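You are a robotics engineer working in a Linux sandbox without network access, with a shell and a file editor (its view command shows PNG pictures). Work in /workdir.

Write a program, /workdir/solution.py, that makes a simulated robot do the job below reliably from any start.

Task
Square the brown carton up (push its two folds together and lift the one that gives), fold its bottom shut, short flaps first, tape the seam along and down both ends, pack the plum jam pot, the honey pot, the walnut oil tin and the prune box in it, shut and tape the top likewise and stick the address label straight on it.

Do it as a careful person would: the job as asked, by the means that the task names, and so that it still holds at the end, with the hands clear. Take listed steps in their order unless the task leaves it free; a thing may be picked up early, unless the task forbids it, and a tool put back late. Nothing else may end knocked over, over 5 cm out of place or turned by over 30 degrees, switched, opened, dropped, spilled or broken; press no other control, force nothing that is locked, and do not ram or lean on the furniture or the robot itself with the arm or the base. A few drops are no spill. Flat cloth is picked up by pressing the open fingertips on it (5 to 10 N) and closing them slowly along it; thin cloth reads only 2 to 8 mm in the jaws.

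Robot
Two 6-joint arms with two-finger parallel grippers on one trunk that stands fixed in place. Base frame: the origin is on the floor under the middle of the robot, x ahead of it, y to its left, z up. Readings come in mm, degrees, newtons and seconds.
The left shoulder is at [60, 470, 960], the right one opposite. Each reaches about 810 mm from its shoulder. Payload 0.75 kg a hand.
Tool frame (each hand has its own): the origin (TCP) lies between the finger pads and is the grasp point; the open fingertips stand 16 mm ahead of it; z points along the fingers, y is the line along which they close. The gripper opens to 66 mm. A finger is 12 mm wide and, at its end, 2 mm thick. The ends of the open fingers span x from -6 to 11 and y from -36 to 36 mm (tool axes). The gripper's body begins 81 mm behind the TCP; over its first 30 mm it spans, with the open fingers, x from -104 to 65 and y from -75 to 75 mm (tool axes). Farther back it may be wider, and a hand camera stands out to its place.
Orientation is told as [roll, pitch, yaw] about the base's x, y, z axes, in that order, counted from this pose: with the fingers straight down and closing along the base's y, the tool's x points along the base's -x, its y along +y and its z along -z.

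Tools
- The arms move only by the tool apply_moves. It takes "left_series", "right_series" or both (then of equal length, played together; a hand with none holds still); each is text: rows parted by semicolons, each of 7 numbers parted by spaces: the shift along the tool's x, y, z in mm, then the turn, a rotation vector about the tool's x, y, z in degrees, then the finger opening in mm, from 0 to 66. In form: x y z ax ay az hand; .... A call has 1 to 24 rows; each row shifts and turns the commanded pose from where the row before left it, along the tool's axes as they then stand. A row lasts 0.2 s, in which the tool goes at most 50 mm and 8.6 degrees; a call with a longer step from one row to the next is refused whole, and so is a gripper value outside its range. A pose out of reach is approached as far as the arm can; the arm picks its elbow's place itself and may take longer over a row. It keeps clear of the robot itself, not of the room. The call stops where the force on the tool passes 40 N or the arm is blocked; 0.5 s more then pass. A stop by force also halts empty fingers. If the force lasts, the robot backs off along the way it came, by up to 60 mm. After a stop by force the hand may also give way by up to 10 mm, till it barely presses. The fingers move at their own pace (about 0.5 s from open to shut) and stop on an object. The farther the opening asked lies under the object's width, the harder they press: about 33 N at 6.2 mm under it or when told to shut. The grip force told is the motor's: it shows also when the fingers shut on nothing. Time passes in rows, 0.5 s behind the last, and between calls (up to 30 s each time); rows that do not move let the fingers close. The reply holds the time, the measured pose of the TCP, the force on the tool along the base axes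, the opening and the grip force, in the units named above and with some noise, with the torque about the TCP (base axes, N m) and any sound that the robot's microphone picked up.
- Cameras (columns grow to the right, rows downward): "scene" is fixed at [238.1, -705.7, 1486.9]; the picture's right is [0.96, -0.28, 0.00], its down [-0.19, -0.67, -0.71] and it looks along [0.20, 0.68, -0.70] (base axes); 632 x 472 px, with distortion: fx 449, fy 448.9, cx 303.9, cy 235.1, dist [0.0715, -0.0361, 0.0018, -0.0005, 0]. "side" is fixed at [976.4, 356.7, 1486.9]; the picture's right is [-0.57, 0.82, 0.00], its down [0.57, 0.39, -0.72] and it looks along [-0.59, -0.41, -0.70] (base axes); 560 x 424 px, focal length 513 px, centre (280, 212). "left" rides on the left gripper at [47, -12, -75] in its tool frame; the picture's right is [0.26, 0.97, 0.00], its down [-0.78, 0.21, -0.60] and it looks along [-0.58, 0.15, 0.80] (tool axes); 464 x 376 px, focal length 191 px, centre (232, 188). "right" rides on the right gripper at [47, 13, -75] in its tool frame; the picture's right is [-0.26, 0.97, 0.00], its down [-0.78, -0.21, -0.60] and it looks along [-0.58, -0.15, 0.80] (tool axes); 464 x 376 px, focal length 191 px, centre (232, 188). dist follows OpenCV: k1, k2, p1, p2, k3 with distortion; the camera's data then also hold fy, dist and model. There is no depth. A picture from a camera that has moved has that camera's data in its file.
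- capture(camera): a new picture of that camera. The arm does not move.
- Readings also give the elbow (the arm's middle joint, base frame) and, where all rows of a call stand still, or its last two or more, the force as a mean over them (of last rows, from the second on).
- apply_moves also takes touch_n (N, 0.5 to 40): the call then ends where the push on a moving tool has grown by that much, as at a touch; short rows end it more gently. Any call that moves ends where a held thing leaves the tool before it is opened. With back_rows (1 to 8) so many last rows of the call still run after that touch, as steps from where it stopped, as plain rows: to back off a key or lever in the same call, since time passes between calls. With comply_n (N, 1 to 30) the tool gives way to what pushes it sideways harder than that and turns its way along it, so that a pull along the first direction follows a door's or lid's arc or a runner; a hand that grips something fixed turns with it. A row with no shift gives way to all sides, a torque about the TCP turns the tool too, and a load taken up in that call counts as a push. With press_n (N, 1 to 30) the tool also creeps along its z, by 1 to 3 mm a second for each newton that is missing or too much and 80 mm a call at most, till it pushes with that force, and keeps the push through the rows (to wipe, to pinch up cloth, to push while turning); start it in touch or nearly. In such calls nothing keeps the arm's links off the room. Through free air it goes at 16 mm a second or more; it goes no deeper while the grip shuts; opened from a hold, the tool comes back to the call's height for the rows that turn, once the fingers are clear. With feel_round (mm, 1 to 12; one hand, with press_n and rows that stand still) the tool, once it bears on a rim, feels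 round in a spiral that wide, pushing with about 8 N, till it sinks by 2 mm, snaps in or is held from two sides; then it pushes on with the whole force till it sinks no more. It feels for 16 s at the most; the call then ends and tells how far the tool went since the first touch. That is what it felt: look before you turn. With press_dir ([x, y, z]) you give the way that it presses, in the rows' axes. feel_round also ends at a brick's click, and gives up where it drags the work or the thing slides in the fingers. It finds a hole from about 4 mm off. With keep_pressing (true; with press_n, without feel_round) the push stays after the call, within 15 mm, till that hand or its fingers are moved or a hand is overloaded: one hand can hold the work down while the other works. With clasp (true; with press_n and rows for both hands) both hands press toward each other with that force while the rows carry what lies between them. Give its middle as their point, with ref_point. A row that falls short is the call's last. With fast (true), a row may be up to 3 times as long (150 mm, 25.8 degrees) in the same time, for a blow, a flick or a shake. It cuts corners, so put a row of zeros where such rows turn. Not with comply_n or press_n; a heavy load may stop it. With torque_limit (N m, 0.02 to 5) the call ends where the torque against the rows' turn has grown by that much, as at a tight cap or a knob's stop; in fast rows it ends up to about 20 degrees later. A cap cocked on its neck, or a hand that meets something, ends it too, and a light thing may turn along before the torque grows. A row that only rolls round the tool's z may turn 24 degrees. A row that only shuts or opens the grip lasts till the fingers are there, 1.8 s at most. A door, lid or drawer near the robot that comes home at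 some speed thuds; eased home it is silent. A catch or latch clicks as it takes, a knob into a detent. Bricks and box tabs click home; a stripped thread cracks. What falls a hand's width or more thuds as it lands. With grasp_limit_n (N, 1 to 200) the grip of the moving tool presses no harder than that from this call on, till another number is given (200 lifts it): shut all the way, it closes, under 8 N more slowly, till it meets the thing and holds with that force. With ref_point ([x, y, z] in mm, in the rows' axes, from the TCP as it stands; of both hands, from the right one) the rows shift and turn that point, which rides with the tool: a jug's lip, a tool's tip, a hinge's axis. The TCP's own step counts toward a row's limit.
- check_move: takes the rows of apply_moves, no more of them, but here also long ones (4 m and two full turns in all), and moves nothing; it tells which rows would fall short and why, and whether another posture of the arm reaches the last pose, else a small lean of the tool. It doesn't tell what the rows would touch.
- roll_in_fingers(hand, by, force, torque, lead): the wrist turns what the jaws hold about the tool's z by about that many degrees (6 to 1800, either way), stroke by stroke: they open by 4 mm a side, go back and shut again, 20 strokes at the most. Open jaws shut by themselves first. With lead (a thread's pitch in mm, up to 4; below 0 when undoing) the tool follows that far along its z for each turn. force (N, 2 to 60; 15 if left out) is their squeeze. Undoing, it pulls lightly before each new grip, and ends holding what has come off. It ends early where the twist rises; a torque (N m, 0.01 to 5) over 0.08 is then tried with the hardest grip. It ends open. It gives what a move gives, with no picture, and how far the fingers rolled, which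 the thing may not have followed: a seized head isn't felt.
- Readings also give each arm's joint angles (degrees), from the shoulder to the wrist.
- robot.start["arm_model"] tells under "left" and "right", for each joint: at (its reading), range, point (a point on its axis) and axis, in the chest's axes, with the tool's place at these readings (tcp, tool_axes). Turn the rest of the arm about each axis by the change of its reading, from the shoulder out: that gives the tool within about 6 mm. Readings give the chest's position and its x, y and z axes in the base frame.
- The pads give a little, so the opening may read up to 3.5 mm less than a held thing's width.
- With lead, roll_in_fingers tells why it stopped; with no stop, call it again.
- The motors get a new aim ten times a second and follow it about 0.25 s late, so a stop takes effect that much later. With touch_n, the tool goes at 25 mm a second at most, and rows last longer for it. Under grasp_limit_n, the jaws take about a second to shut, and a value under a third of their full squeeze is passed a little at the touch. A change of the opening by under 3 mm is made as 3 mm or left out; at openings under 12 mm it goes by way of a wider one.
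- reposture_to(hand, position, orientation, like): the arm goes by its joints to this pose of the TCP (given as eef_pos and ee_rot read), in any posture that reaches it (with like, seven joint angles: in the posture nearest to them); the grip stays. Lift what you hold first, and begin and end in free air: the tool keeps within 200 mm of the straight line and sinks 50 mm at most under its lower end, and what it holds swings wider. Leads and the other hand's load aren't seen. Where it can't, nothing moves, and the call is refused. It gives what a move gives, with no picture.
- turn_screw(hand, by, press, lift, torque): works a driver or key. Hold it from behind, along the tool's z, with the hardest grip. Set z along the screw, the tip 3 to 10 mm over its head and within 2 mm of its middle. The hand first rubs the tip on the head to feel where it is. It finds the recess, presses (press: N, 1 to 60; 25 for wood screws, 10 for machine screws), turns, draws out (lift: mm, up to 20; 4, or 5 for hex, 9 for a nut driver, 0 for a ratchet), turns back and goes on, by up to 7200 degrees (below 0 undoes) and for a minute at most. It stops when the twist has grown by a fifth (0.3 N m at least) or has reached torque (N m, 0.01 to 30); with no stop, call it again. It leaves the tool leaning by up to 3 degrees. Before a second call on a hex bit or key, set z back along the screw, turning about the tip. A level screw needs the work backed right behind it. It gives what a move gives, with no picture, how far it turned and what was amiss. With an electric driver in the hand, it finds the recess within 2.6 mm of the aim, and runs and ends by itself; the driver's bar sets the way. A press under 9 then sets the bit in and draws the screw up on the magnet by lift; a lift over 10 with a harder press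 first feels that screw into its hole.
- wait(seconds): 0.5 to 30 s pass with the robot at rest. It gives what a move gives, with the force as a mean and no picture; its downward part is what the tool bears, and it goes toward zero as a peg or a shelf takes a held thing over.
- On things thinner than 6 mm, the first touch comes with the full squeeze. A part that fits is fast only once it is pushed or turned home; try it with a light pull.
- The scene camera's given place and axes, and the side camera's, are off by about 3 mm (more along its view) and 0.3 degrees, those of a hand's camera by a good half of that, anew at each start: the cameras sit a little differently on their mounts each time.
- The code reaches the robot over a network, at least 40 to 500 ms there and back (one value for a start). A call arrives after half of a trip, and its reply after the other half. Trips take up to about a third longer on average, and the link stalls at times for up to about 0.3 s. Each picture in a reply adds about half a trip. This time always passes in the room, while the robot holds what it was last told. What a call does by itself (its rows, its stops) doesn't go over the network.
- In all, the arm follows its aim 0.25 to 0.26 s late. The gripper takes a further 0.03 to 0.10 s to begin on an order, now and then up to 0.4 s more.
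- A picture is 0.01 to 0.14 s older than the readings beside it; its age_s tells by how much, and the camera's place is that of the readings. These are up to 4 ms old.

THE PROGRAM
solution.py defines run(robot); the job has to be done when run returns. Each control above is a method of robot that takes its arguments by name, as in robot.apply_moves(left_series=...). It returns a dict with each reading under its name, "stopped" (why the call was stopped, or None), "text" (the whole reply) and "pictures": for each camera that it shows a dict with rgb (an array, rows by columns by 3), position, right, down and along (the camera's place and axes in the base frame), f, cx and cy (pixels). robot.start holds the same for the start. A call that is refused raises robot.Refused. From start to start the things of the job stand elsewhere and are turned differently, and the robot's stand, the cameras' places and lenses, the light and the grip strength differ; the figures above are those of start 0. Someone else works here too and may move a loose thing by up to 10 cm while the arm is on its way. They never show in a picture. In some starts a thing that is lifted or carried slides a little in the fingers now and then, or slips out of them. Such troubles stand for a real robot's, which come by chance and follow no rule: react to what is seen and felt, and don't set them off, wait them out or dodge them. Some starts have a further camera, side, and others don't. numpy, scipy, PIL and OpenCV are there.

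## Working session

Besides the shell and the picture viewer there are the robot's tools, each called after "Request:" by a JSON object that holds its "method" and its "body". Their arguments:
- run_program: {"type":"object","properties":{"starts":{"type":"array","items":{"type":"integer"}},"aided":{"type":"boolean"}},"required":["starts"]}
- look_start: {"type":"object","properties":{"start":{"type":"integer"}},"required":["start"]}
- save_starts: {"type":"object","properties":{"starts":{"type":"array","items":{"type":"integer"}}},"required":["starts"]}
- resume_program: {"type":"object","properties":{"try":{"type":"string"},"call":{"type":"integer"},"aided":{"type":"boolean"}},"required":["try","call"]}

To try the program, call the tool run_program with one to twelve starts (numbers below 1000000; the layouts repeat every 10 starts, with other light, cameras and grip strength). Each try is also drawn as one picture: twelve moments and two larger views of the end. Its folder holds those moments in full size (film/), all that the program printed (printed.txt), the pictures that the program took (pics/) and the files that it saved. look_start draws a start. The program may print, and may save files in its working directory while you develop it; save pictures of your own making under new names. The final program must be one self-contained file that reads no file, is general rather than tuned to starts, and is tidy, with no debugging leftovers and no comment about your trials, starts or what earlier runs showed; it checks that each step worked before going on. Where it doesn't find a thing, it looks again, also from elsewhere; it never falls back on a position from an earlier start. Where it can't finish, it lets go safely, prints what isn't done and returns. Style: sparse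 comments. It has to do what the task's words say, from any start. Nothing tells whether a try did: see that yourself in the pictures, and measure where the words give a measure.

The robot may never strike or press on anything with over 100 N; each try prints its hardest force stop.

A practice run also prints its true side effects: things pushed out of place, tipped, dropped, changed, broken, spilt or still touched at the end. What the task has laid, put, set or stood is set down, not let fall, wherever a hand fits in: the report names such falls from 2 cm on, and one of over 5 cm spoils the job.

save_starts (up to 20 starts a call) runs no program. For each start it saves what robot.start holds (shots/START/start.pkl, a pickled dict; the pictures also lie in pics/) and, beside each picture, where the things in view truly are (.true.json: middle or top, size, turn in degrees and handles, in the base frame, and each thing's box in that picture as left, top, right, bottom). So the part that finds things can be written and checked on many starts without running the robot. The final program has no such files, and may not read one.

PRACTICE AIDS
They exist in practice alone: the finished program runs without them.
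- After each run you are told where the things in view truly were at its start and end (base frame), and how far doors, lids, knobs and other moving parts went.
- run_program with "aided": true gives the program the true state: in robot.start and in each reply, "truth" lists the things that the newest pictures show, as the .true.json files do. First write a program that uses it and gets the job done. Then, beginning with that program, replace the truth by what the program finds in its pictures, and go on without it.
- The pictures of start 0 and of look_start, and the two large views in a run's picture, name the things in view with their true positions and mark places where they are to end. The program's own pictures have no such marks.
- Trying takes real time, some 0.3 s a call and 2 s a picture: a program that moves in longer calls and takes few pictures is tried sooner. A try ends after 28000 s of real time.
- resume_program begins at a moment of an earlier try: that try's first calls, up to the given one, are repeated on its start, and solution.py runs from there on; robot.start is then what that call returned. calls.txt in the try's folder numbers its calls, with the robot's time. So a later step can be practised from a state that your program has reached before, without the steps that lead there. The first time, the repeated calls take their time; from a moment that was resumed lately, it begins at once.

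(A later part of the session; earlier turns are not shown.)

```bash
cd /workdir; ls; wc -l src/*.py dev/*.py; cat dev/load.py; cat solution.py | head -30
```

```text
dev
old
pics
runs
shots
solution.py
src
start0
tmp
   135 src/a_geometry.py
   332 src/b_arm.py
   136 src/c_camera.py
   170 src/c_edges.py
    78 src/d_carton.py
    90 src/d_things.py
   101 src/e_travel.py
   191 src/f_sight.py
   179 src/g_square.py
   159 src/h_shut.py
   155 src/i_tape.py
   104 src/j_turn.py
    83 src/k_pack.py
    85 src/l_label.py
    28 src/m_job.py
    43 dev/ba.py
    41 dev/ba2.py
    29 dev/ba3.py
   199 dev/base.py
    12 dev/crops.py
    46 dev/dry.py
     8 dev/fl.py
   105 dev/job.py
    12 dev/lg.py
   181 dev/load.py
    21 dev/mont.py
     6 dev/sub.py
     8 dev/tips.py
    16 dev/vs.py
  2753 total
import glob as _g
for _f in sorted(_g.glob('/workdir/src/*.py')): exec(compile(open(_f).read(),_f,'exec'))
import pickle,os,json,time,sys
np.set_printoptions(precision=1,suppress=True,linewidth=200)
def fake_body(n):
    class R: start=pickle.load(open(f'/workdir/shots/{n}/start.pkl','rb'))
    return Body(R)
def set_cal(arms,values):
    for arm,own in zip(arms,values.reshape(2,18)):
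        arm.offsets, arm.mount = own[:6], Pose.small(own[12:]); arm.base = Pose(arm.shoulder) @ Pose.small(own[6:12]) @ Pose(-arm.shoulder); arm.pose=arm.pose_at(arm.q)
def ortho(v,z,x0,x1,y0,y1,s,grid=50):
    xs=np.arange(x1,x0,-1/s); ys=np.arange(y1,y0,-1/s)
    P=np.stack([*np.meshgrid(xs,ys,indexing='ij'),np.full((len(xs),len(ys)),z)],-1); uv=v.project(P).astype(np.float32)
    im=cv2.remap(v.rgb[:,:,::-1].copy(),uv[...,0],uv[...,1],cv2.INTER_CUBIC)
    if grid:
        for x in range(int(np.ceil(x0/grid)*grid),int(x1),grid):
            cv2.line(im,(0,int((x1-x)*s)),(im.shape[1],int((x1-x)*s)),(255,255,0),1); cv2.putText(im,str(x),(2,int((x1-x)*s)-2),0,0.4,(255,255,255))
        for y in range(int(np.ceil(y0/grid)*grid),int(y1),grid):
            cv2.line(im,(int((y1-y)*s),0),(int((y1-y)*s),im.shape[0]),(255,255,0),1); cv2.putText(im,str(y),(int((y1-y)*s)+2,12),0,0.4,(255,255,255))
    return im
def tile(ims,cols,path='/workdir/tmp/a.png',scale=1):
    h=max(i.shape[0] for i in ims); w=max(i.shape[1] for i in ims)
    ims=[cv2.copyMakeBorder(i,0,h-i.shape[0],0,w-i.shape[1],0) for i in ims]; ims+=[np.zeros_like(ims[0])]*(-len(ims)%cols)
    im=np.vstack([np.hstack(ims[i:i+cols]) for i in range(0,len(ims),cols)])
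    cv2.imwrite(path,cv2.resize(im,None,fx=scale,fy=scale,interpolation=cv2.INTER_AREA if scale<1 else cv2.INTER_CUBIC))
def load_view(path):
    d=pickle.load(open(path,'rb')); v=View.__new__(View); v.__dict__.update(d); v.pose=Pose(*d['pose']); v.arm=d['arm']; v.name=v.arm or ('scene' if v.rgb.shape[1]>600 else 'side')
    if 'free' in d: v.image=np.dstack([cv2.GaussianBlur(v.rgb,(0,0),0.6),cv2.imdecode(d['free'],0)])
    return v
class DevMixin:
    """call counting, marks, truth, saved views"""
    n=0; truth={}
    def call(s,control,**k):
        r=super().call(control,**k); s.n+=1; s.last=r; s.last_control=control
        if r.get('truth'): s.truth={t['name'].replace('brown carton','c'):t for t in r['truth']}
        if control!='capture':
            pickle.dump((s.n,r['t'],bool(r.get('stopped')),[(a.q,a.aim_q,a.force,np.array(r.get(a.name+'_torque',[0,0,0])),a.width) for a in s.arms]),open('log.pkl','ab'))
            extra=[l for l in r['text'].split('\n') if l.strip() and not l.startswith(('t:','left_','right_','chest')) and 'joints allow' not in l and 'stops so far' not in l]
            if extra or r.get('stopped'): print('  >>',s.n,str(r.get('stopped'))[:70],[e[:110] for e in extra if not e.startswith('stopped')])
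        return r
    def mark(s,tag=''):
        if s.last_control=='capture': s.call('wait',seconds=0.5)
        def flat(o):
            if isinstance(o,Pose): return ('#P',o.p,o.R)
            if isinstance(o,Arm): return ('#A',o.name)
            if isinstance(o,dict): return {flat(k):flat(v) for k,v in o.items()}
            if isinstance(o,list): return [flat(v) for v in o]
            if type(o).__name__ in globals() and hasattr(o,'__dict__') and not isinstance(o,type): return ('#O',type(o).__name__,flat(o.__dict__))
            if isinstance(o,tuple): return ('#T',tuple(flat(v) for v in o))
            return o
        st=flat({k:v for k,v in s.__dict__.items() if k not in('robot','last','arms','left','right') and k[0]!='_'}); arms=[flat(a.__dict__) for a in s.arms]
        pickle.dump((st,arms),open(f'state_{s.n}.pkl','wb')); print('MARK',tag,s.n)
    @classmethod
    def resume(cls,robot,run,n):
        s=cls.__new__(cls); st,arms=pickle.load(open(f'/workdir/runs/{run}/state_{n}.pkl','rb'))
        s.arms=[Arm.__new__(Arm),Arm.__new__(Arm)]; s.left,s.right=s.arms
        def un(o):
            if isinstance(o,tuple):
                if o[0]=='#P': return Pose(o[1],o[2])
                if o[0]=='#A': return s.arms[o[1]=='right']
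                if o[0]=='#T': return tuple(un(v) for v in o[1])
                if o[0]=='#O': x=globals()[o[1]].__new__(globals()[o[1]]); x.__dict__.update(un(o[2])); return x
            if isinstance(o,dict): return {un(k):un(v) for k,v in o.items()}
            if isinstance(o,list): return [un(v) for v in o]
            return o
        for a,d in zip(s.arms,arms): a.__dict__.update(un(d))
        s.__dict__.update(un(st)); s.robot=robot
        for a in s.arms:
            if not hasattr(a,'sent'): a.sent=a.aim_nominal; a.push=np.zeros(3); a.push_at=TIP
            if not hasattr(a,'lag'): a.lag=np.zeros(3)
            if not hasattr(a,'slip'): a.slip=np.zeros(6)
            if not hasattr(a,'load'): a.load=np.zeros((0,3))
        if not hasattr(s,'things'): s.things={'goods':[(Pose((450,310,770)),vec(130,100,32))],'gun':[(Pose((677,211,769)),vec(63,154,29))],'feeder':[(Pose((445,-340,778)),vec(80,60,38))]}
        if robot is not None: s.last=robot.start
        return s
    def pic(s,cam,tag=None):
        name=cam if isinstance(cam,str) else cam.name
        return s.view(name)
    def keep(s,v,tag=None):
        pickle.dump(dict(free=cv2.imencode('.png',v.image[...,3])[1],q=getattr(v,'q',None),on_tool=v.arm and (v.on_tool.p,v.on_tool.R),qs=[a.q for a in s.arms],rgb=v.rgb,lens=v.lens,dist=v.dist,pose=(v.pose.p,v.pose.R),arm=v.arm and v.arm.name,truth=s.truth,tools=[(a.pose.p,a.pose.R,a.width) for a in s.arms]),open(f'v{s.n:04d}{"_"+tag if tag else ""}.pkl','wb'))
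    def show(s,tag='',*names):
        o=[''.join(w[0] for w in n.split()[1:])+f"={t['now']:.0f}" for n,t in s.truth.items() if 'now' in t]
        c=s.truth.get('c'); print(tag,s.n,(c['centre'],c['yaw'],c['tilt']) if c else '',' '.join(o),*[(t['centre'],t['yaw'],t['tilt']) for n,t in s.truth.items() if any(k in n for k in names)])
    def snap(s,tag='',guess=None,cams=('scene',)):
        t={}
        for c in cams: s.pic(c); t.update(s.truth)
        s.truth=t
        if type(s.robot).__name__=='Fake': s.c=guess or s.c; s.things['carton']=s.c.boxes(); return s.c
        s.c=true_carton(t,guess or s.c); s.things['carton']=s.c.boxes(); print(tag,s.n,desc(s.c)); return s.c
    def st(s,a,tag=''): print(' ',tag,a.name[0],a.pose.p,'e',a.pose.p-a.aim.p,'de',to_rotvec(a.pose.R@a.aim.R.T),'f',a.force,'w',a.width,'q',a.q.round().astype(int))
    def goto(s,a,pose,flip=False):
        q=[q for q in a.solutions(pose) if (q[4]<0)==flip]
        if not q: raise Failure(f'no posture {pose.p}')
        s.swing(a,q[0])
class Dev(DevMixin,Traveller):
    @classmethod
    def fresh(cls,robot,n):
        s=cls(robot); set_cal(s.arms,pickle.load(open(f'/workdir/dev/cal{n}.pkl','rb')))
        dx,dy,dw={3:(2,-6,-0.6),14:(5.5,0.5,0.3)}[n]; g=(Pose((473+dx,-40+dy,0),rot_z(dw))@Pose((-473,40,0))).inv
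        for a in s.arms: a.base=g@a.base; a.pose=a.pose_at(a.q)
        return s
def tip(p,R): return Pose.placing(TIP,np.asarray(p,float),R)
def cam_aim(a,pos,target,down):
    cam=Pose(vec(47,-12,-75),axes(vec(-.58,.15,.8),x=vec(.26,.97,0))) if a.name=='left' else Pose(vec(47,13,-75),axes(vec(-.58,-.15,.8),x=vec(-.26,.97,0)))
    return Pose(pos,axes(np.asarray(target,float)-pos,y=np.asarray(down,float)))@cam.inv
def gunpose(p,az,beta):
    t=heading(az); return Pose(p,np.column_stack([cosd(beta)*t+sind(beta)*Z,-sind(beta)*t+cosd(beta)*Z,np.cross(t,Z)]))
def look_pose(a,pos,target,down=Z,off=18):
    P=cam_aim(a,pos,target,down); right=unit(np.cross(down,np.asarray(target,float)-pos))
    return P.turned(-off*right,np.asarray(pos,float))
def rate(a,poses):
    o=[]
    for q in a.solutions(poses[0]):
        p=a.track(dense(poses),q)
        if p is not None: o.append((round(min(a.margin(x) for x in p)),round(min(abs(x[4]) for x in p)),bool(q[4]<0),p))
    return o
def gap(a,qa,ga,c,qc,gc):
    from scipy.spatial.distance import cdist
    (A,ra),(B,rb)=a.shell(qa,ga),c.shell(qc,gc); return (cdist(A,B)-ra[:,None]-rb).min()
def read_log(run):
    o=[]; f=open(_g.glob(f'/workdir/runs/{run}*/log.pkl')[0],'rb')
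    while True:
        try: o.append(pickle.load(f))
        except EOFError: return o
def jac(a,q):
    P=a.nominal(q); J=[]
    for e in np.eye(6):
        Q=a.nominal(q+0.01*e); J.append(np.r_[(Q.p-P.p)/1000/np.radians(0.01),to_rotvec(Q.R@P.R.T)/0.01])
    return np.array(J).T
def true_carton(truth,guess):
    """fit the model to the listed parts"""
    obs=[]; folds=dict(guess.folds); sh=guess.shear
    for n,t in truth.items():
        w=n.split()
        if w[0]!='c' or len(w)==2: continue
        if len(w)==1: obs.append((lambda c:c.wall('front').p,t['centre']))
        elif w[2]=='wall': obs.append((lambda c,s=w[1]:c.wall(s).p,t['centre'])); sh=t['now'] if w[1]!='back' else 180-t['now']
        else:
            e=TOP if w[2]=='top' else BOTTOM; folds[w[1],e]=t['now']
            obs.append((lambda c,s=w[1],e=e:c.hinge(s,e).p,t['pivot'])); obs.append((lambda c,s=w[1],e=e:c.flap(s,e)@vec(0,0,38),t['centre']))
    mk=lambda x:Carton(guess.pose@Pose.small(x),sh,folds)
    r=least_squares(lambda x:np.concatenate([f(mk(x))-p for f,p in obs]+[1e-3*x]),np.zeros(6))
    if np.abs(r.fun).max()>2.5: print('  truth fit',np.abs(r.fun).max().round(1))
    return mk(r.x)
def desc(c):
    P=c.pose; return f"p{P.p} az{P.yaw:.1f} up{P.R[:,2].round(2).tolist()} sh{c.shear:.0f} "+' '.join(f"{s[0]}{'t' if e>0 else 'b'}={v:.0f}" for (s,e),v in c.folds.items() if abs(v)>2)
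def lying(x,y,yaw=0,shear=2): 
    c=Carton(Pose(R=axes(X,x=Y)),shear); return c.but(Pose((x,y,742),rot_z(yaw))@Pose(-c.wall('front').p)@c.pose)
def upright(x,y,az,shear=90,folds=None,end=BOTTOM,gap=0): return Carton(Pose((x,y,0),rot_z(az)@rot_x(180*(end==BOTTOM))),shear,folds).resting(gap)
GUNPTS=np.vstack([block((-12,170),(0,30),(-29,29),step=25),block((174,294),(23,43),(-20,20),step=25)]+[vec(103,60,0)+50*heading(a)+Z*z for a in range(0,360,30) for z in (-25,25)])
def true_gun(t,guess):
    t=t['red tape gun']
    def f(x):
        G=guess@Pose.small(x); r=[G@vec(140,50.5,0)-t['centre'],(np.degrees(np.arccos(np.clip(-G.R[2,2],-1,1)))-t['tilt'])*np.ones(1),1e-2*x]
        if abs(G.R[2,0])<0.93: r.append(cosd(np.degrees(np.arcsin(G.R[2,0])))*wrap(G.yaw-180-t['yaw'])*np.ones(1))
        else: r.append(np.zeros(1))
        if 'handles' in t: r.append(G@vec(234,33.5,0)-t['handles'][0])
        return np.concatenate(r)
    return guess@Pose.small(least_squares(f,np.zeros(6)).x)

def load_survey(run):
    """body with calibration, live views, merged truth"""
    n=int(run.split('start')[1]); b=fake_body(n if n<20 else 0); vs=[]; T={}
    set_cal(b.arms,pickle.load(open(f'/workdir/runs/{run}/cal.pkl','rb')))
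    for p in sorted(_g.glob(f'/workdir/runs/{run}/v*.pkl')):
        d=pickle.load(open(p,'rb')); v=View.__new__(View); v.rgb,v.lens,v.dist=d['rgb'],d['lens'],d['dist']; v.arm={'left':b.left,'right':b.right}.get(d['arm']); v.tag=p[:-4].split('_')[-1]; v.truth=d['truth']
        v.name=d['arm'] or ('scene' if v.rgb.shape[1]>600 else 'side'); v.qs=d['qs']; v.widths=[t[2] for t in d['tools']]
        if v.arm: v.q=d['q']; v.on_tool=Pose(*d['on_tool'])
        else: v.told=Pose(*d['pose'])
        v.locate(); vs.append(v); T.update(d['truth'])
    return b,vs,T
def prep(b,v):
    for a,q,w in zip(b.arms,v.qs,v.widths): a.q=q; a.pose=a.pose_at(q); a.width=w
    v.blot_out([p for a in b.arms for p in a.bodies(a is v.arm)])
def overlay(v,edges,boxes=(),scale=1):
    im=cv2.resize(v.rgb[:,:,::-1].copy(),None,fx=scale,fy=scale,interpolation=cv2.INTER_CUBIC); ok=~hidden(edges[:,0],v.pose.p,boxes)&(v.sample(v.image,edges[None,:,0])[0,:,3]>0)
    for m,t,_ in edges[ok]:
        a,c=((v.project(np.array([m-0.6*t,m+0.6*t]))+0.5)*scale-0.5)*16
        if min(a.min(),c.min())>-5000: cv2.line(im,tuple(a.astype(int)),tuple(c.astype(int)),(255,255,0),1,cv2.LINE_AA,4)
    return im
exec(compile(open('/workdir/dev/job.py').read(),'/workdir/dev/job.py','exec'))
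exec(open('/workdir/dev/load.py').read())
class Mix:
    def rep(s,tag):
        if type(s.robot).__name__=='Fake': return
        s._seen={n:t for n,t in s.truth.items()}; t=s.true(s.carton); s.carton=t or s.carton; o=[]
        for a in s.arms:
            f=t.pose.inv@(a.pose@TIP); z=t.pose.R.T@a.pose.R[:,2]; y=t.pose.R.T@a.pose.R[:,1]
            o.append(f"{f.round()} tilt{atand(z[2],abs(z[0])):.0f} tw{atand(z[1],abs(z[0])):.0f} r{atand(y[1],-y[2]):.0f}")
        print(tag,s.n,t.pose.p.round(),round(t.pose.yaw),t.pose.R[:,2].round(2).tolist(),'|',' | '.join(o))
    def clasping(self, place, roll, tilt, out=0.0, force=12.0):
        frame = place @ Pose(R=rot_x(180 - roll)); half=self.w/2+2
        height = 20 - half * np.sign(tilt) * (1 - cosd(tilt))
        return {arm: (at_tip(frame @ vec(sign * (113.5 + half * sind(abs(tilt)) + out), 0, height),
                             frame.R @ axes(vec(-sign * cosd(tilt), 0, sind(tilt)), y=-Z)),
                      self.w, -sign * force * frame.R[:, 0]) for arm, sign in zip(self.arms, (1, -1))}
    def turn_over(self):
        self.w=16
        together = lambda steps: {arm: [step[arm] for step in steps] for arm in self.arms}
        go=lambda steps,speed=14,**k:self.follow({arm: [(pose + arm.lag, *rest) for pose, *rest in route] for arm, route in together(steps).items()}, speed=speed,**k)
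        here = lambda: Pose((*self.carton.pose.p[:2],866.4),rot_z(self.carton.pose.yaw))
        aloft=Pose((420,-25,925),rot_z(85)); land=Pose((415,-25,792.4),rot_z(66))
        def air(roll): return aloft-aloft.R@rot_x(180-roll)@(20*Z)
        rolling=lambda:[self.clasping(air(k),k,0) for k in range(0,181,15)]
        lift=lambda H:[self.clasping(H+3*Z,0,34),self.clasping(land+77*Z,0,30),self.clasping(land+77*Z,0,10),self.clasping(air(0),0,0)]
        down=lambda:[self.clasping(land+60*Z,180,-6),self.clasping(land+25*Z,180,-13),self.clasping(land+8*Z,180,-14)]
        for arm in (self.right, self.left):
            self.approach(arm, self.w, [step[arm][0] for step in (self.clasping(here() + 45 * Z, 0,34, 24), *lift(here()),*rolling(),*down())])
        self.look(); self.view('scene')
        H=here()
        self.lead(together([self.clasping(H + 15 * Z, 0, 34, 16, 0)]), speed=15)
```

```bash
cd /workdir; cat dev/job.py; cat dev/dry.py
```

```text
# Watch: the real Job, logging against the truth (aided) into dev.txt. DryJob: no pictures, for dev/dry.py
import traceback,contextlib
def fc(c): return (c.pose.p,c.pose.R,c.shear,dict(c.folds))
def uc(t): return Carton(Pose(t[0],t[1]),t[2],t[3])
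def where(k=2):
    f=sys._getframe(k); o=[]
    while f and len(o)<2:
        if '/src/' in f.f_code.co_filename and f.f_code.co_name not in('look','expect','spot','<lambda>','<listcomp>'): o.append(f'{f.f_code.co_name}:{f.f_lineno}')
        f=f.f_back
    return o[0] if o else '?'
TRUE_NAME={'label':'address label','tape gun':'red tape gun'}
def true_place(T,name,guess):
    if name=='tape gun': return true_gun(T,guess)
    t=T[TRUE_NAME.get(name,name)]; return Pose(vec(*t['centre'])-(GOODS[name][2]/2*Z if name in GOODS else 0),rot_z(guess.yaw+wrap(t['yaw']+90-guess.yaw,180)))
def cerr(c,t):
    d=t.pose.inv@c.pose.p; tilt=norm(to_rotvec(c.pose.R@t.pose.R.T)[:2]); yaw=to_rotvec(c.pose.R@t.pose.R.T)[2]
    f={f"{s[0]}{'t' if e>0 else 'b'}":round(v-t.folds[s,e]) for (s,e),v in c.folds.items() if abs(v-t.folds[s,e])>4}
    worst=max(norm(c.points()-t.points()))
    return worst,f"err{(c.pose.p-t.pose.p).round(1).tolist()} yaw{yaw:.1f} tilt{tilt:.0f} sh{c.shear-t.shear:.1f} {f or ''} worst{worst:.0f}"
class Watch(DevMixin,Job):
    hybrid=False; gauge=Pose(); _recent=(); _seen={}; _match=None; known={}
    def call(s,control,**k):
        r=super().call(control,**k)
        if control=='capture' and r.get('truth'):
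            s._seen={**s._seen,**s.truth}
            for n,t in s.truth.items():
                o=s.known.get(n)
                if o and n in [*GOODS,'red tape gun','address label'] and norm(vec(*t['centre'])-o['centre'])>6 and s.left.grip>0 and s.right.grip>0: print('   MOVED',s.n,n,o['centre'],t['centre'],t['tilt'])
            s.known={**s.known,**s.truth}
        return r
    def view(s,camera,**k):
        v=super().view(camera,**k); s.keep(v); s._recent=[*s._recent[-30:],s.n]; return v
    def true(s,guess):
        if not any(n[:2] in('c','c ') for n in s._seen): return None
        t=true_carton(s._seen,guess.but(s.gauge.inv@guess.pose)); return t.but(s.gauge@t.pose)
    def accept(s,m): s._match=m; s._fits+=1; return super().accept(m)
    _fits=0
    def look(s,guess=None,*a,**k):
        before=s.carton; g=guess or before; s._seen={}; n0=s.n; s._fits=0; t0=time.process_time(); err=None
        try: ok=super().look(guess,*a,**k)
        except Failure as e: err=e; ok=False
        t=s.true(g); m=s._match; w,e=cerr(s.carton,t) if t else (0,'')
        print(f"L{s.n} {where()} {'' if ok is not False else 'UNSEEN '}q{m.quality:.2f} n{m.support:.0f} f{s._fits} {time.process_time()-t0:.1f}s {e} {'BAD' if w>9 else ''}\n      {desc(t or s.carton)}")
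        pickle.dump(dict(views=[n for n in s._recent if n>n0],before=fc(before),guess=fc(g),fit=fc(s.carton),true=t and fc(t),where=where()),open(f'look{s.n:04d}.pkl','wb'))
        if s.hybrid and t and (w>9 or ok is False): s.carton=t; s.things['carton']=t.boxes(); return True
        if err: raise err
        return ok
    def perr(s,name):
        if TRUE_NAME.get(name,name) not in s.known: return ''
        P=s.places[name]; t=s.gauge@true_place(s.known,name,s.gauge.inv@P); return f"err{(P.p-t.p).round(1).tolist()} yaw{0 if 'pot' in name else wrap(P.yaw-t.yaw):.1f}"
    def spot(s,name,views,*a,**k):
        t0=time.process_time(); p=super().spot(name,views,*a,**k); print(f'S{s.n} {where()} {name}',(f'{p.p} {p.yaw:.0f} '+s.perr(name)) if p else 'UNSEEN',f'{time.process_time()-t0:.1f}s'); return p
    def align(s,camera):
        m=super().align(camera); print('align',camera,m.values,f'q{m.quality:.2f} n{m.support:.0f}',camera in s.fixed); return m
    def survey(s):
        t0=time.process_time(); super().survey()
        pickle.dump([(a.offsets,a.base.p,a.base.R,a.mount.p,a.mount.R) for a in s.arms],open('arms.pkl','wb'))
        if s.known:
            ns=[n for n in s.places if n!='tape gun']; A=np.array([true_place(s.known,n,s.places[n]).p for n in ns]); B=np.array([s.places[n].p for n in ns])
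            mk=lambda x:Pose(vec(*x[:2],0)).turned(x[2]*Z,vec(470,0,0)); x=least_squares(lambda x:(mk(x)@A-B)[:,:2].ravel(),np.zeros(3),loss='soft_l1').x; s.gauge=mk(x); print('gauge',x,f'cpu{time.process_time()-t0:.0f}')
            for n in s.places: print('  ',n,s.places[n].p,round(s.places[n].yaw),s.perr(n))
            s._seen=s.known; t=s.true(s.carton); print('   carton',f'q{s._match.quality:.2f}',cerr(s.carton,t)[1],desc(t))
    def check_hold(s):
        L=s.left; s._seen={}
        try: return super().check_hold()
        finally:
            o=f"H{s.n} {where()} {s.hold.p} g{to_rotvec(s.hold.R@rot_z(180))[1]:.1f} w{L.width} roller{s.top.inv@(L.pose@s.hold.inv.p)}"
            if 'red tape gun' in s._seen:
                g=s.gauge@true_gun(s._seen,s.gauge.inv@L.pose@s.hold.inv); h=g.inv@L.pose; o+=f" TRUE {h.p} {to_rotvec(h.R@rot_z(180))} roller{s.top.inv@g.p}"
            print(o)
    def set_grip(s,arm,width,**k):
        r=super().set_grip(arm,width,**k)
        if width==0: print(f'   grip{s.n} {where()} {arm.name[0]} w{arm.width}')
        return r
class DryJob(DevMixin,Job):
    def survey(s):
        T={}; layout=int(sys.argv[1])%10; s.fixed={}; s.places={}
        for f in _g.glob(f'/workdir/shots/{layout}/pics/*.true.json')+_g.glob(f'/workdir/shots/1{layout}/pics/*.true.json'):
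            for t in json.load(open(f))['things']: T[t['name']]=t
        set_cal(s.arms,pickle.load(open('/workdir/dev/cal3.pkl','rb')))
        for a,q in zip(s.arms,SURVEY[[0,2]]): s.swing(a,q); a.camera=cam_aim(a,0*Z,Z,Y).inv
        c=T['brown carton']; s.carton=lying(*c['centre'][:2],c['yaw']+90); s.things['carton']=s.carton.boxes()
        x,y,w={0:(724,195,5),5:(710,190,5),6:(703,182,0),7:(708,193,0),8:(708,175,-3),9:(690,187,4)}.get(layout,(692,186,0))
        s.note('tape gun',Pose.placing(vec(103,60.5,0),vec(x-5,y-12,769),rot_z(w)@np.column_stack([Y,X,-Z])))
        for n in [*GOODS,'label']: s.note(n,true_place(T,n,Pose()))
    def view(s,*a,**k): return None
    def spot(s,name,*a,**k): return s.note(name,s.places[name])
    def look(s,guess=None,*a,**k): s.carton=guess or s.carton; s.things['carton']=s.carton.boxes(); return True
    def check_hold(s): s.left.push_at=s.hold.inv.p
    def mark(s,tag=''): pass
def main(robot,first=0,last=99,resume=None,hybrid=False,steps=None,cls=None):
    dry=type(robot).__name__=='Fake'; cls=DryJob if dry else cls or Watch; t0=time.time(); out='all done'
    with contextlib.redirect_stdout(sys.stdout if dry else open('dev.txt','w',buffering=1)):
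        b=cls.resume(robot,*resume) if resume else cls(robot); b.hybrid=hybrid
        for k,(name,step) in enumerate(steps(b) if steps else b.steps()):
            if not first<=k<=last: continue
            try: step()
            except Exception as e:
                if dry: raise
                out=f'FAILED {name} at {b.n}: {e!r}'; print(out,''.join(traceback.format_tb(e.__traceback__)[-6:]))
                try: b.views(*b.arms)
                except Exception: pass
                break
            b.mark(f'{k} {name} real{time.time()-t0:.0f} cpu{time.process_time():.0f}')
    print(out); return b
# kinematic dry run of solution.py: python dev/dry.py [start] [-v]; prints per job step: min q2, min margin, min |q4|, min arm gap, min furniture clearance
import sys,os,runpy
exec(open('/workdir/dev/load.py').read())
stats={}
LOW={'call','send','play','follow','move','lead','settle','press','set_grip','swing','reposture','travel','approach','reply','apply_moves','reposture_to','wait','<genexpr>','<listcomp>','carry','roll'}
class Fake:
    dry=True
    class Refused(Exception): pass
    def __init__(s,n):
        s.start=pickle.load(open(f'/workdir/shots/{n}/start.pkl','rb')); s.truth=json.load(open(f'/workdir/shots/{n}/pics/000_scene.true.json'))['things']; s.order=[]
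    def reply(s,**k):
        b=sys._getframe(2).f_locals['self']; r=dict(stopped=None,text='',t=0,truth=s.truth)
        for a in b.arms:
            P=a.nominal(a.aim_q); r.update({a.name+'_eef_pos':P.p,a.name+'_ee_rot':Rotation.from_matrix(P.R@DOWN).as_euler('xyz',degrees=True),a.name+'_joint angles':np.insert(a.aim_q,2,0),a.name+'_contact_force':[0,0,0],a.name+'_grip_width':max(a.grip,3.0)})
        (A,ra),(B,rb)=[a.shell(a.aim_q,a.grip) for a in b.arms]; d=(cdist(A,B)-ra[:,None]-rb).min()
        f=sys._getframe(1)
        while f.f_code.co_name in LOW: f=f.f_back
        key=f.f_code.co_name
        if not s.order or s.order[-1][0]!=key: s.order.append([key,np.full(9,999.),0])
        fur=[min((norm(np.maximum(np.abs(fr.inv@P)-h,0))-rr).min() for fr,h in FURNITURE[1:]) for P,rr in ((A,ra),(B,rb))]
        v=np.r_[[a.aim_q[2]+a.offsets[2] for a in b.arms],[a.margin(a.aim_q) for a in b.arms],[abs(a.aim_q[4]) for a in b.arms],d,fur]
        if os.environ.get('STEP')==key: print('   line',f.f_lineno,' '.join(f'{x:4.0f}' for x in v),b.left.aim@TIP,b.right.aim@TIP,file=sys.stderr)
        s.order[-1][1]=np.minimum(s.order[-1][1],v); s.order[-1][2]+=1
        return r
    def apply_moves(s,**k):
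        for key,v in k.items():
            if key.endswith('series'):
                for row in v.split(';'):
                    x=np.array(row.split(),float); assert norm(x[:3])<=50 and norm(x[3:6])<=8.6,(key,x)
        return s.reply()
    def wait(s,**k): return s.reply()
    def reposture_to(s,**k):
        b=sys._getframe(1).f_locals['self']; a=[a for a in b.arms if a.name==k['hand']][0]; a.aim_q=np.delete(k['like'],2); return s.reply()
    def capture(s,camera): return dict(pictures={camera:s.start['pictures'].get(camera,s.start['pictures']['scene'])},truth=s.truth)
os.makedirs('/workdir/tmp/dry',exist_ok=True); os.chdir('/workdir/tmp/dry')
import io,contextlib
F=Fake(int(sys.argv[1]) if len(sys.argv)>1 else 3)
try:
    with contextlib.redirect_stdout(io.StringIO() if '-v' not in sys.argv else sys.stdout) as o:
        runpy.run_path(os.environ.get('SOL','/workdir/solution.py'))['run'](F)
finally:
    print('step               calls  q2 L,R  margin   |q4|   gap  furniture')
    for k,v,n in F.order:
        bad=min(v[:2])<48 or min(v[2:4])<7 or min(v[4:6])<8 or v[6]<22 or min(v[7:])<5
        if bad or '-a' in sys.argv: print(f'{k:18s} {n:3d} ',' '.join(f'{x:4.0f}' for x in v),'<<' if bad else '')
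print('dry ok',sum(o[2] for o in F.order),'calls')
```

```bash
cd /workdir; cat src/a_geometry.py src/b_arm.py
```

```text
import contextlib
import itertools

import cv2
import numpy as np
from scipy import ndimage, sparse
from scipy.optimize import least_squares
from scipy.sparse.csgraph import dijkstra
from scipy.spatial.distance import cdist
from scipy.spatial.transform import Rotation

X, Y, Z = np.eye(3)
DOWN = np.diag([-1.0, 1.0, -1.0])


class Failure(Exception):
    """A step cannot be done."""


def require(condition, complaint):
    if not condition:
        raise Failure(complaint)


def persist(attempt, complaint, tries=3):
    require(any(attempt() for _ in range(tries)), complaint)


def vec(*values):
    return np.array(values, float)


def unit(v):
    return np.asarray(v, float) / np.linalg.norm(v, axis=-1, keepdims=True)


def norm(v):
    return np.linalg.norm(v, axis=-1)


def sind(angle):
    return np.sin(np.radians(angle))


def cosd(angle):
    return np.cos(np.radians(angle))


def atand(y, x):
    return np.degrees(np.arctan2(y, x))


def wrap(angle, period=360.0):
    return (angle + period / 2) % period - period / 2


def rot_x(angle):
    c, s = cosd(angle), sind(angle)
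    return np.array([[1, 0, 0], [0, c, -s], [0, s, c]])


def rot_y(angle):
    c, s = cosd(angle), sind(angle)
    return np.array([[c, 0, s], [0, 1, 0], [-s, 0, c]])


def rot_z(angle):
    c, s = cosd(angle), sind(angle)
    return np.array([[c, -s, 0], [s, c, 0], [0, 0, 1]])


def from_rotvec(degrees):
    return cv2.Rodrigues(np.radians(np.asarray(degrees, float)))[0]


def to_rotvec(matrix):
    return np.degrees(Rotation.from_matrix(matrix).as_rotvec())


def heading(azimuth, elevation=0.0):
    return vec(cosd(azimuth) * cosd(elevation), sind(azimuth) * cosd(elevation), sind(elevation))


def axes(z, x=None, y=None):
    """Rotation with the given z axis and its x (or y) axis as near as possible to the one given."""
    z = unit(z)
    y = unit(np.cross(z, x)) if y is None else unit(y - z * np.dot(y, z))
    return np.column_stack([np.cross(y, z), y, z])


class Pose:
    def __init__(self, p=(0, 0, 0), R=np.eye(3)):
        self.p, self.R = np.array(p, float), np.array(R, float)

    def __matmul__(self, other):
        if isinstance(other, Pose):
            return Pose(self.p + self.R @ other.p, self.R @ other.R)
        return np.asarray(other, float) @ self.R.T + self.p

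    def __add__(self, shift):
        return Pose(self.p + shift, self.R)

    def __sub__(self, shift):
        return Pose(self.p - shift, self.R)

    @property
    def inv(self):
        return Pose(-self.R.T @ self.p, self.R.T)

    @property
    def yaw(self):
        return atand(self.R[1, 0], self.R[0, 0])

    def ahead(self, distance):
        return self + distance * self.R[:, 2]

    def turned(self, rotvec, about):
        R = from_rotvec(rotvec)
        return Pose(about + R @ (self.p - about), R @ self.R)

    def toward(self, other, share):
        turn = to_rotvec(self.R.T @ other.R)
        return Pose(self.p + share * (other.p - self.p), self.R @ from_rotvec(share * turn))

    def gap(self, other):
        return norm(other.p - self.p), norm(to_rotvec(self.R.T @ other.R))

    @staticmethod
    def small(six):
        return Pose(six[:3], from_rotvec(six[3:]))

    @staticmethod
    def placing(local, point, R):
        """The pose with rotation R that brings its point `local` to `point`."""
        return Pose(point - R @ np.asarray(local, float), R)
JOINTS = [0, 1, 3, 4, 5, 6]
TIP = vec(2.5, 0, 16)
OPEN = 66.0
STIFFNESS = vec(1.1, 4.6, 4.3, 0.8, 1.5, 0.15)  # N m per degree


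def block(*spans, step=20):
    """Points spread through a box."""
    ticks = [np.linspace(low, high, int(np.ceil(abs(high - low) / step)) + 1) for low, high in spans]
    return np.stack(np.meshgrid(*ticks, indexing='ij'), -1).reshape(-1, 3)


PALM = [block((-25, 25), (-75, 75), (-105, -80), step=26), block((-40, 22), (-22, 22), (-200, -100), step=33),
        block((-106, -55), (-30, 30), (-140, -95), step=30), block((38, 64), (-24, 24), (-96, -70), step=26)]
FINGER = np.vstack([block((-5 - 25 * k, 9 + 21 * k), (5 * k, 2 + 24 * k), (z, z), step=30)
                    for z in np.arange(16, -66, -10) for k in [min(1, (16 - z) / 60)]])


def dense(poses, speed=20.0, turn=6.0):
    """The poses with more between them."""
    filled = [poses[0]]
    for start, goal in zip(poses, poses[1:]):
        steps = int((np.array(start.gap(goal)) / (speed, turn)).max()) + 1
        filled += [start.toward(goal, k / steps) for k in range(1, steps + 1)]
    return filled


def fingers(grip):
    return [(FINGER + Y * grip / 2) * vec(1, side, 1) for side in (1, -1)]


def hand_points(grip):
    return np.vstack(PALM + fingers(grip))


class Arm:
    """Kinematics and state of one arm. Poses are true ones unless they are called nominal."""

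    def __init__(self, name, model, chest):
        self.name = name
        points, joint_axes = np.array(model['point'])[JOINTS], np.array(model['axis'])[JOINTS]
        self.range = np.array(model['range'])[JOINTS]
        self.sign = np.sign(joint_axes[0, 2])
        self.shoulder = points[1] + chest
        at = np.array(model['at'])[JOINTS]
        self.upper = (rot_z(self.sign * at[0]) @ rot_y(at[1])).T @ (points[2] - points[1]) * vec(1, 0, 1)
        self.fore = norm(points[4] - points[2])
        self.hand = norm(model['tcp'] - points[4])
        self.offsets, self.base, self.mount = np.zeros(6), Pose(), Pose()
        self.grip = OPEN
        self.unload()

    def unload(self):
        self.push_at, self.load = TIP, np.zeros((0, 3))

    def links(self, q):
        """Nominal elbow, wrist and tool pose."""
        swing = rot_z(self.sign * q[0])
        forearm = swing @ rot_y(q[1] + q[2])
        elbow = self.shoulder + swing @ rot_y(q[1]) @ self.upper
        wrist = elbow + self.fore * forearm[:, 2]
        R = forearm @ rot_z(self.sign * q[3]) @ rot_y(q[4]) @ rot_z(self.sign * q[5])
        return elbow, wrist, Pose(wrist + self.hand * R[:, 2], R)

    def nominal(self, q):
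        return self.links(q)[2]

    def pose_at(self, q):
        return self.base @ self.nominal(q + self.offsets)

    def shell(self, q, grip):
        """Balls that stand for the hand and the arm's links: centres and radii."""
        elbow, wrist, tool = self.links(q + self.offsets)
        hand = tool @ np.vstack([hand_points(grip), self.load])
        links = np.vstack([np.linspace(self.shoulder, elbow, 8), np.linspace(elbow, wrist, 10)])
        return self.base @ np.vstack([hand, links]), np.r_[np.zeros(len(hand)), np.full(len(links), 40.0)]

    def bodies(self, hand_only=False):
        """Convex parts of the arm as it stands."""
        parts = [self.pose @ part for part in fingers(self.width)]
        if hand_only:
            return parts
        joints = self.base @ np.array([self.shoulder, *self.links(self.q + self.offsets)[:2]])
        ball = 38 * unit(block((-1, 1), (-1, 1), (-1, 1), step=0.7))
        return parts + [self.pose @ part for part in PALM] + [np.vstack([a + ball, b + ball]) for a, b in zip(joints, joints[1:])]

    def nominal_solutions(self, pose):
        w = pose.p - self.hand * pose.R[:, 2] - self.shoulder
        upper, reach = norm(self.upper), norm(w)
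        cosine = (reach ** 2 - upper ** 2 - self.fore ** 2) / (2 * upper * self.fore)
        if abs(cosine) > 1:
            return []
        bend, crook = np.degrees(np.arccos(cosine)), atand(self.upper[0], self.upper[2])
        swing = atand(w[1], w[0])
        q1 = atand(norm(w[:2]), w[2]) - atand(self.fore * sind(bend), upper + self.fore * cosine) - crook
        M = (rot_z(swing) @ rot_y(q1 + bend + crook)).T @ pose.R
        a, b, c = atand(M[1, 2], M[0, 2]), atand(norm(M[:2, 2]), M[2, 2]), atand(M[2, 1], -M[2, 0])
        s = self.sign
        return [vec(s * swing, q1, bend + crook, s * wrap(a + flip), -b if flip else b, s * wrap(c + flip))
                for flip in (0, 180)]

    def margin(self, q):
        """Degrees to the nearest joint limit or to the stretched elbow."""
        return min((q - self.range[:, 0]).min(), (self.range[:, 1] - q).min(), q[2] - 15)

    def solutions(self, pose):
        found = [wrap(q - self.offsets) for q in self.nominal_solutions(self.base.inv @ pose)]
        return [q for q in found if self.margin(q) > 1]

    def joints_for(self, pose, near):
        return min(self.solutions(pose), key=lambda q: norm(q - near), default=None)

    def track(self, poses, q):
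        """Joints along closely spaced poses, or None where the arm cannot follow them."""
        path = []
        for pose in poses:
            following = self.joints_for(pose, q)
            if following is None or np.abs(following - q).max() > 50:
                return None
            q = following
            path.append(q)
        return path

    def can_follow(self, route):
        poses = dense(route)
        return any(self.track(poses, q) for q in self.solutions(poses[0]))

    def read(self, reply):
        get = lambda key: reply[f'{self.name}_{key}']
        R = Rotation.from_euler('xyz', get('ee_rot'), degrees=True).as_matrix() @ DOWN
        self.reading = Pose(get('eef_pos'), R)
        self.q = np.array(get('joint angles'))[JOINTS]
        self.pose = self.pose_at(self.q)
        self.force = np.array(reply.get(f'{self.name}_mean force', get('contact_force')))
        self.width = get('grip_width')

    def forget_aim(self):
        self.aim_q, self.sent = self.q.copy(), self.reading
        self.push, self.lag, self.slip = np.zeros(3), np.zeros(3), np.zeros(6)

    @property
    def aim(self):
        return self.pose_at(self.aim_q)

    def strain(self, q, push):
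        """How far the soft joints must be aimed beyond q for the hand to push with this force."""
        if not push.any():
            return 0
        point = self.pose_at(q) @ self.push_at
        return vec(*[(self.pose_at(q + 0.1 * step) @ self.push_at - point) @ push for step in np.eye(6)]) / 1.745 / STIFFNESS

    def sag(self, q):
        """How far weight and friction leave the joints from their aim."""
        elbow, wrist, tool = self.links(q)
        outward = heading(self.sign * q[0])
        load = (0.55 * (elbow - self.shoulder) + 0.35 * (wrist - elbow) + 0.3 * (tool.p - wrist)) @ outward / 300
        friction = vec(0, 0.2 + 0.85 * abs(load), 0.42, 0.2, 0.2, 0.15)
        return vec(0, 1.7 * load - 0.45, 0.25, 0, 0, 0) - friction * self.slip

    def stairs(self, path):
        """The path with shoulder and elbow moving in turn where their friction would add up."""
        steps, last = [], self.aim_q
        for goal, *rest in path:
            change = goal - last
            if change[1] * change[2] < 0 and min(last[2], goal[2]) < 62:
                parts = int(abs(change[2]) / 2) + 1
                ease = np.sign(change) * vec(0, 0.15, 0.15, 0, 0, 0)
                first, second = np.eye(6)[[1, 2] if change[1] < 0 else [2, 1]]
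                for q in np.linspace(last, goal, parts + 1)[1:]:
                    steps += [(q - second * (change / parts + ease), *rest)] * 2 + [(q - first * ease, *rest)] * 2
            else:
                steps.append((goal, *rest))
            last = goal
        return steps

    def commands(self, steps):
        """Nominal poses and grips to command for these steps, after the present one."""
        commands, self.lag = [(self.sent, self.grip)], np.zeros(3)
        for q, self.grip, self.push in steps:
            self.slip = np.clip(self.slip + np.clip((q - self.aim_q) / 0.15, -1, 1), -1, 1)
            self.aim_q = q
            commands.append((self.nominal(q + self.strain(q, self.push) - self.sag(q)), self.grip))
        return commands

    def row(self, pose, grip):
        step = self.sent.inv @ pose
        six = np.round(np.r_[step.p, to_rotvec(step.R)], 3)
        self.sent = self.sent @ Pose.small(six)
        return ' '.join(f'{value:.3f}' for value in (*six, grip))


class Body:
    """Both arms, with the motions that the job is made of."""

    def __init__(self, robot):
        self.robot = robot
        start = robot.start
        chest = np.round(start['chest position'])
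        self.arms = [Arm(name, start['arm_model'][name], chest) for name in ('left', 'right')]
        self.left, self.right = self.arms
        for arm in self.arms:
            arm.read(start)
            arm.forget_aim()

    def call(self, control, **arguments):
        try:
            reply = getattr(self.robot, control)(**arguments)
        except self.robot.Refused as refusal:
            raise Failure(f'{control} was refused: {refusal}')
        if 'left_eef_pos' in reply:
            for arm in self.arms:
                arm.read(reply)
        return reply

    def play(self, paths, **options):
        """Runs paths {arm: [(joints, grip, push), ...]} of equal length. Returns False if something is in the way.

        Friction in a stretched arm can pass for a force, so a stopped path is taken up again while it makes headway."""
        held = {arm: [(arm.aim_q, arm.grip, arm.push)] for arm in self.arms if arm not in paths}
        for attempt in range(5):
            if self.send({arm: arm.stairs(path) if attempt and held else path for arm, path in paths.items()}, **options):
                return True
            if held:
                self.send(held)
            done = min(np.argmin([norm(q - arm.q) for q, _, _ in path]) for arm, path in paths.items())
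            if attempt and not done:
                break
            paths = {arm: path[done:] for arm, path in paths.items()}
        return False

    def send(self, paths, **options):
        commands = {arm: arm.commands(path) for arm, path in paths.items()}
        rows = {arm: [] for arm in paths}
        for legs in zip(*[zip(own, own[1:]) for own in commands.values()]):
            parts = int((np.array([start.gap(goal) for (start, _), (goal, _) in legs]) / (48, 8.3)).max()) + 1
            for arm, ((start, _), (goal, grip)) in zip(paths, legs):
                rows[arm] += [arm.row(start.toward(goal, k / parts), grip) for k in range(1, parts + 1)]
        for first in range(0, max(map(len, rows.values())), 24):
            series = {f'{arm.name}_series': '; '.join(own[first:first + 24]) for arm, own in rows.items()}
            reply = self.call('apply_moves', **series, **options)
            if reply['stopped'] or 'out of reach' in reply['text']:
                for arm in self.arms:
                    arm.forget_aim()
                return False
        return True

    def follow(self, routes, speed=30.0, turn=6.0, rest=0, **options):
        """Straight moves of all arms in step through waypoints: poses, (pose, grip) or (pose, grip, push)."""
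        routes = {arm: route if isinstance(route, list) else [route] for arm, route in routes.items()}
        paths = {arm: [(arm.aim_q, arm.grip, arm.push)] for arm in routes}
        for waypoints in zip(*routes.values()):
            legs, steps = {}, 1
            for arm, waypoint in zip(routes, waypoints):
                q, *held = paths[arm][-1]
                goal, *given = waypoint if isinstance(waypoint, tuple) else (waypoint,)
                grip, push = given + held[len(given):]
                legs[arm] = arm.pose_at(q), goal, grip, push
                distance, angle = arm.pose_at(q).gap(goal)
                steps = max(steps, int(np.ceil(max(distance / speed, angle / turn, norm(push - held[1]) / 2.5) - 1e-3)))
            shares = np.arange(1, steps + 1) / steps
            for arm, (start, goal, grip, push) in legs.items():
                q, _, pushed = paths[arm][-1]
                path = arm.track([start.toward(goal, share) for share in shares], q)
                if path is None:
                    raise Failure(f'the {arm.name} hand cannot reach {np.round(goal.p)}')
                paths[arm] += [(q, grip, pushed + share * (push - pushed)) for q, share in zip(path, shares)]
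        return self.play({arm: path[1:] + path[-1:] * rest for arm, path in paths.items()}, **options)

    def move(self, arm, route, **options):
        return self.follow({arm: route}, **options)

    def set_grip(self, arm, width, **options):
        return self.play({arm: [(arm.aim_q, width, arm.push)]}, **options)

    def press(self, pushes, **options):
        return self.follow({arm: (arm.aim, arm.grip, vec(*push)) for arm, push in pushes.items()}, **options)

    def lead(self, routes, limit=14.0, speed=8.0, free=None, **options):
        """Follows waypoints one call each, aiming ahead by as much as the hands have lagged.

        The first hand's lag along `free` is left alone."""
        routes = {arm: route if isinstance(route, list) else [route] for arm, route in routes.items()}
        for waypoints in zip(*routes.values()):
            goals = {arm: each if isinstance(each, tuple) else (each,) for arm, each in zip(routes, waypoints)}
            lags = {arm: arm.lag for arm in routes}
            if not self.follow({arm: (goal + arm.lag, *rest) for arm, (goal, *rest) in goals.items()}, speed=speed, **options):
                return False
            for arm, (goal, *_) in goals.items():
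                error = goal.p - arm.pose.p
                if free is not None and arm is next(iter(goals)):
                    error -= free * (error @ free)
                lag = lags[arm] + 0.7 * error
                arm.lag = lag * min(1, limit / max(norm(lag), 1e-6))
        return True

    def settle(self, goals, tolerance=1.5, tries=4, **options):
        """Goes to the goals and takes up what the soft joints leave."""
        for _ in range(tries):
            if not self.lead(goals, rest=1, **options):
                return False
            if all(norm(goal.p - arm.pose.p) < tolerance for arm, goal in goals.items()):
                break
        return True

    def back_off(self, arm):
        """Takes a hand up and off what it touches, by the first way that the arm can follow."""
        for back, up in ((50, 70), (20, 70), (60, 30), (0, 50), (50, 0)):
            route = [arm.aim + min(up, 25) * Z, arm.aim.ahead(-back) + up * Z]
            if arm.track(dense([arm.aim, *route]), arm.aim_q):
                return self.move(arm, [(route[0], arm.grip, 0 * Z), route[1]], speed=15)
        return self.press({arm: 0 * Z})

    def swing(self, arm, goal):
        """Moves by the joints. Rows cannot take the wrist through its straight posture."""
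        start = arm.aim_q
        if start[4] * goal[4] < 0:
            before, after = (start + (goal - start) * np.clip((bend * np.sign(goal[4]) - start[4]) / (goal[4] - start[4]), 0, 1)
                             for bend in (-12, 12))
            if not (self.swing(arm, before) and self.reposture(arm, after)):
                return False
        steps = int(np.ceil(np.abs((goal - arm.aim_q) / (4, 4, 4, 6, 6, 7)).max() - 0.01))
        return self.play({arm: [(q, arm.grip, arm.push) for q in np.linspace(arm.aim_q, goal, steps + 1)[1:]]})

    def reposture(self, arm, q):
        goal = arm.nominal(q)
        angles = Rotation.from_matrix(goal.R @ DOWN).as_euler('xyz', degrees=True)
        reply = self.call('reposture_to', hand=arm.name, position=goal.p.tolist(), orientation=angles.tolist(),
                          like=np.insert(q, 2, 0).tolist())
        arm.aim_q, arm.sent = q, goal
        if reply['stopped']:
            arm.forget_aim()
        return not reply['stopped']
```

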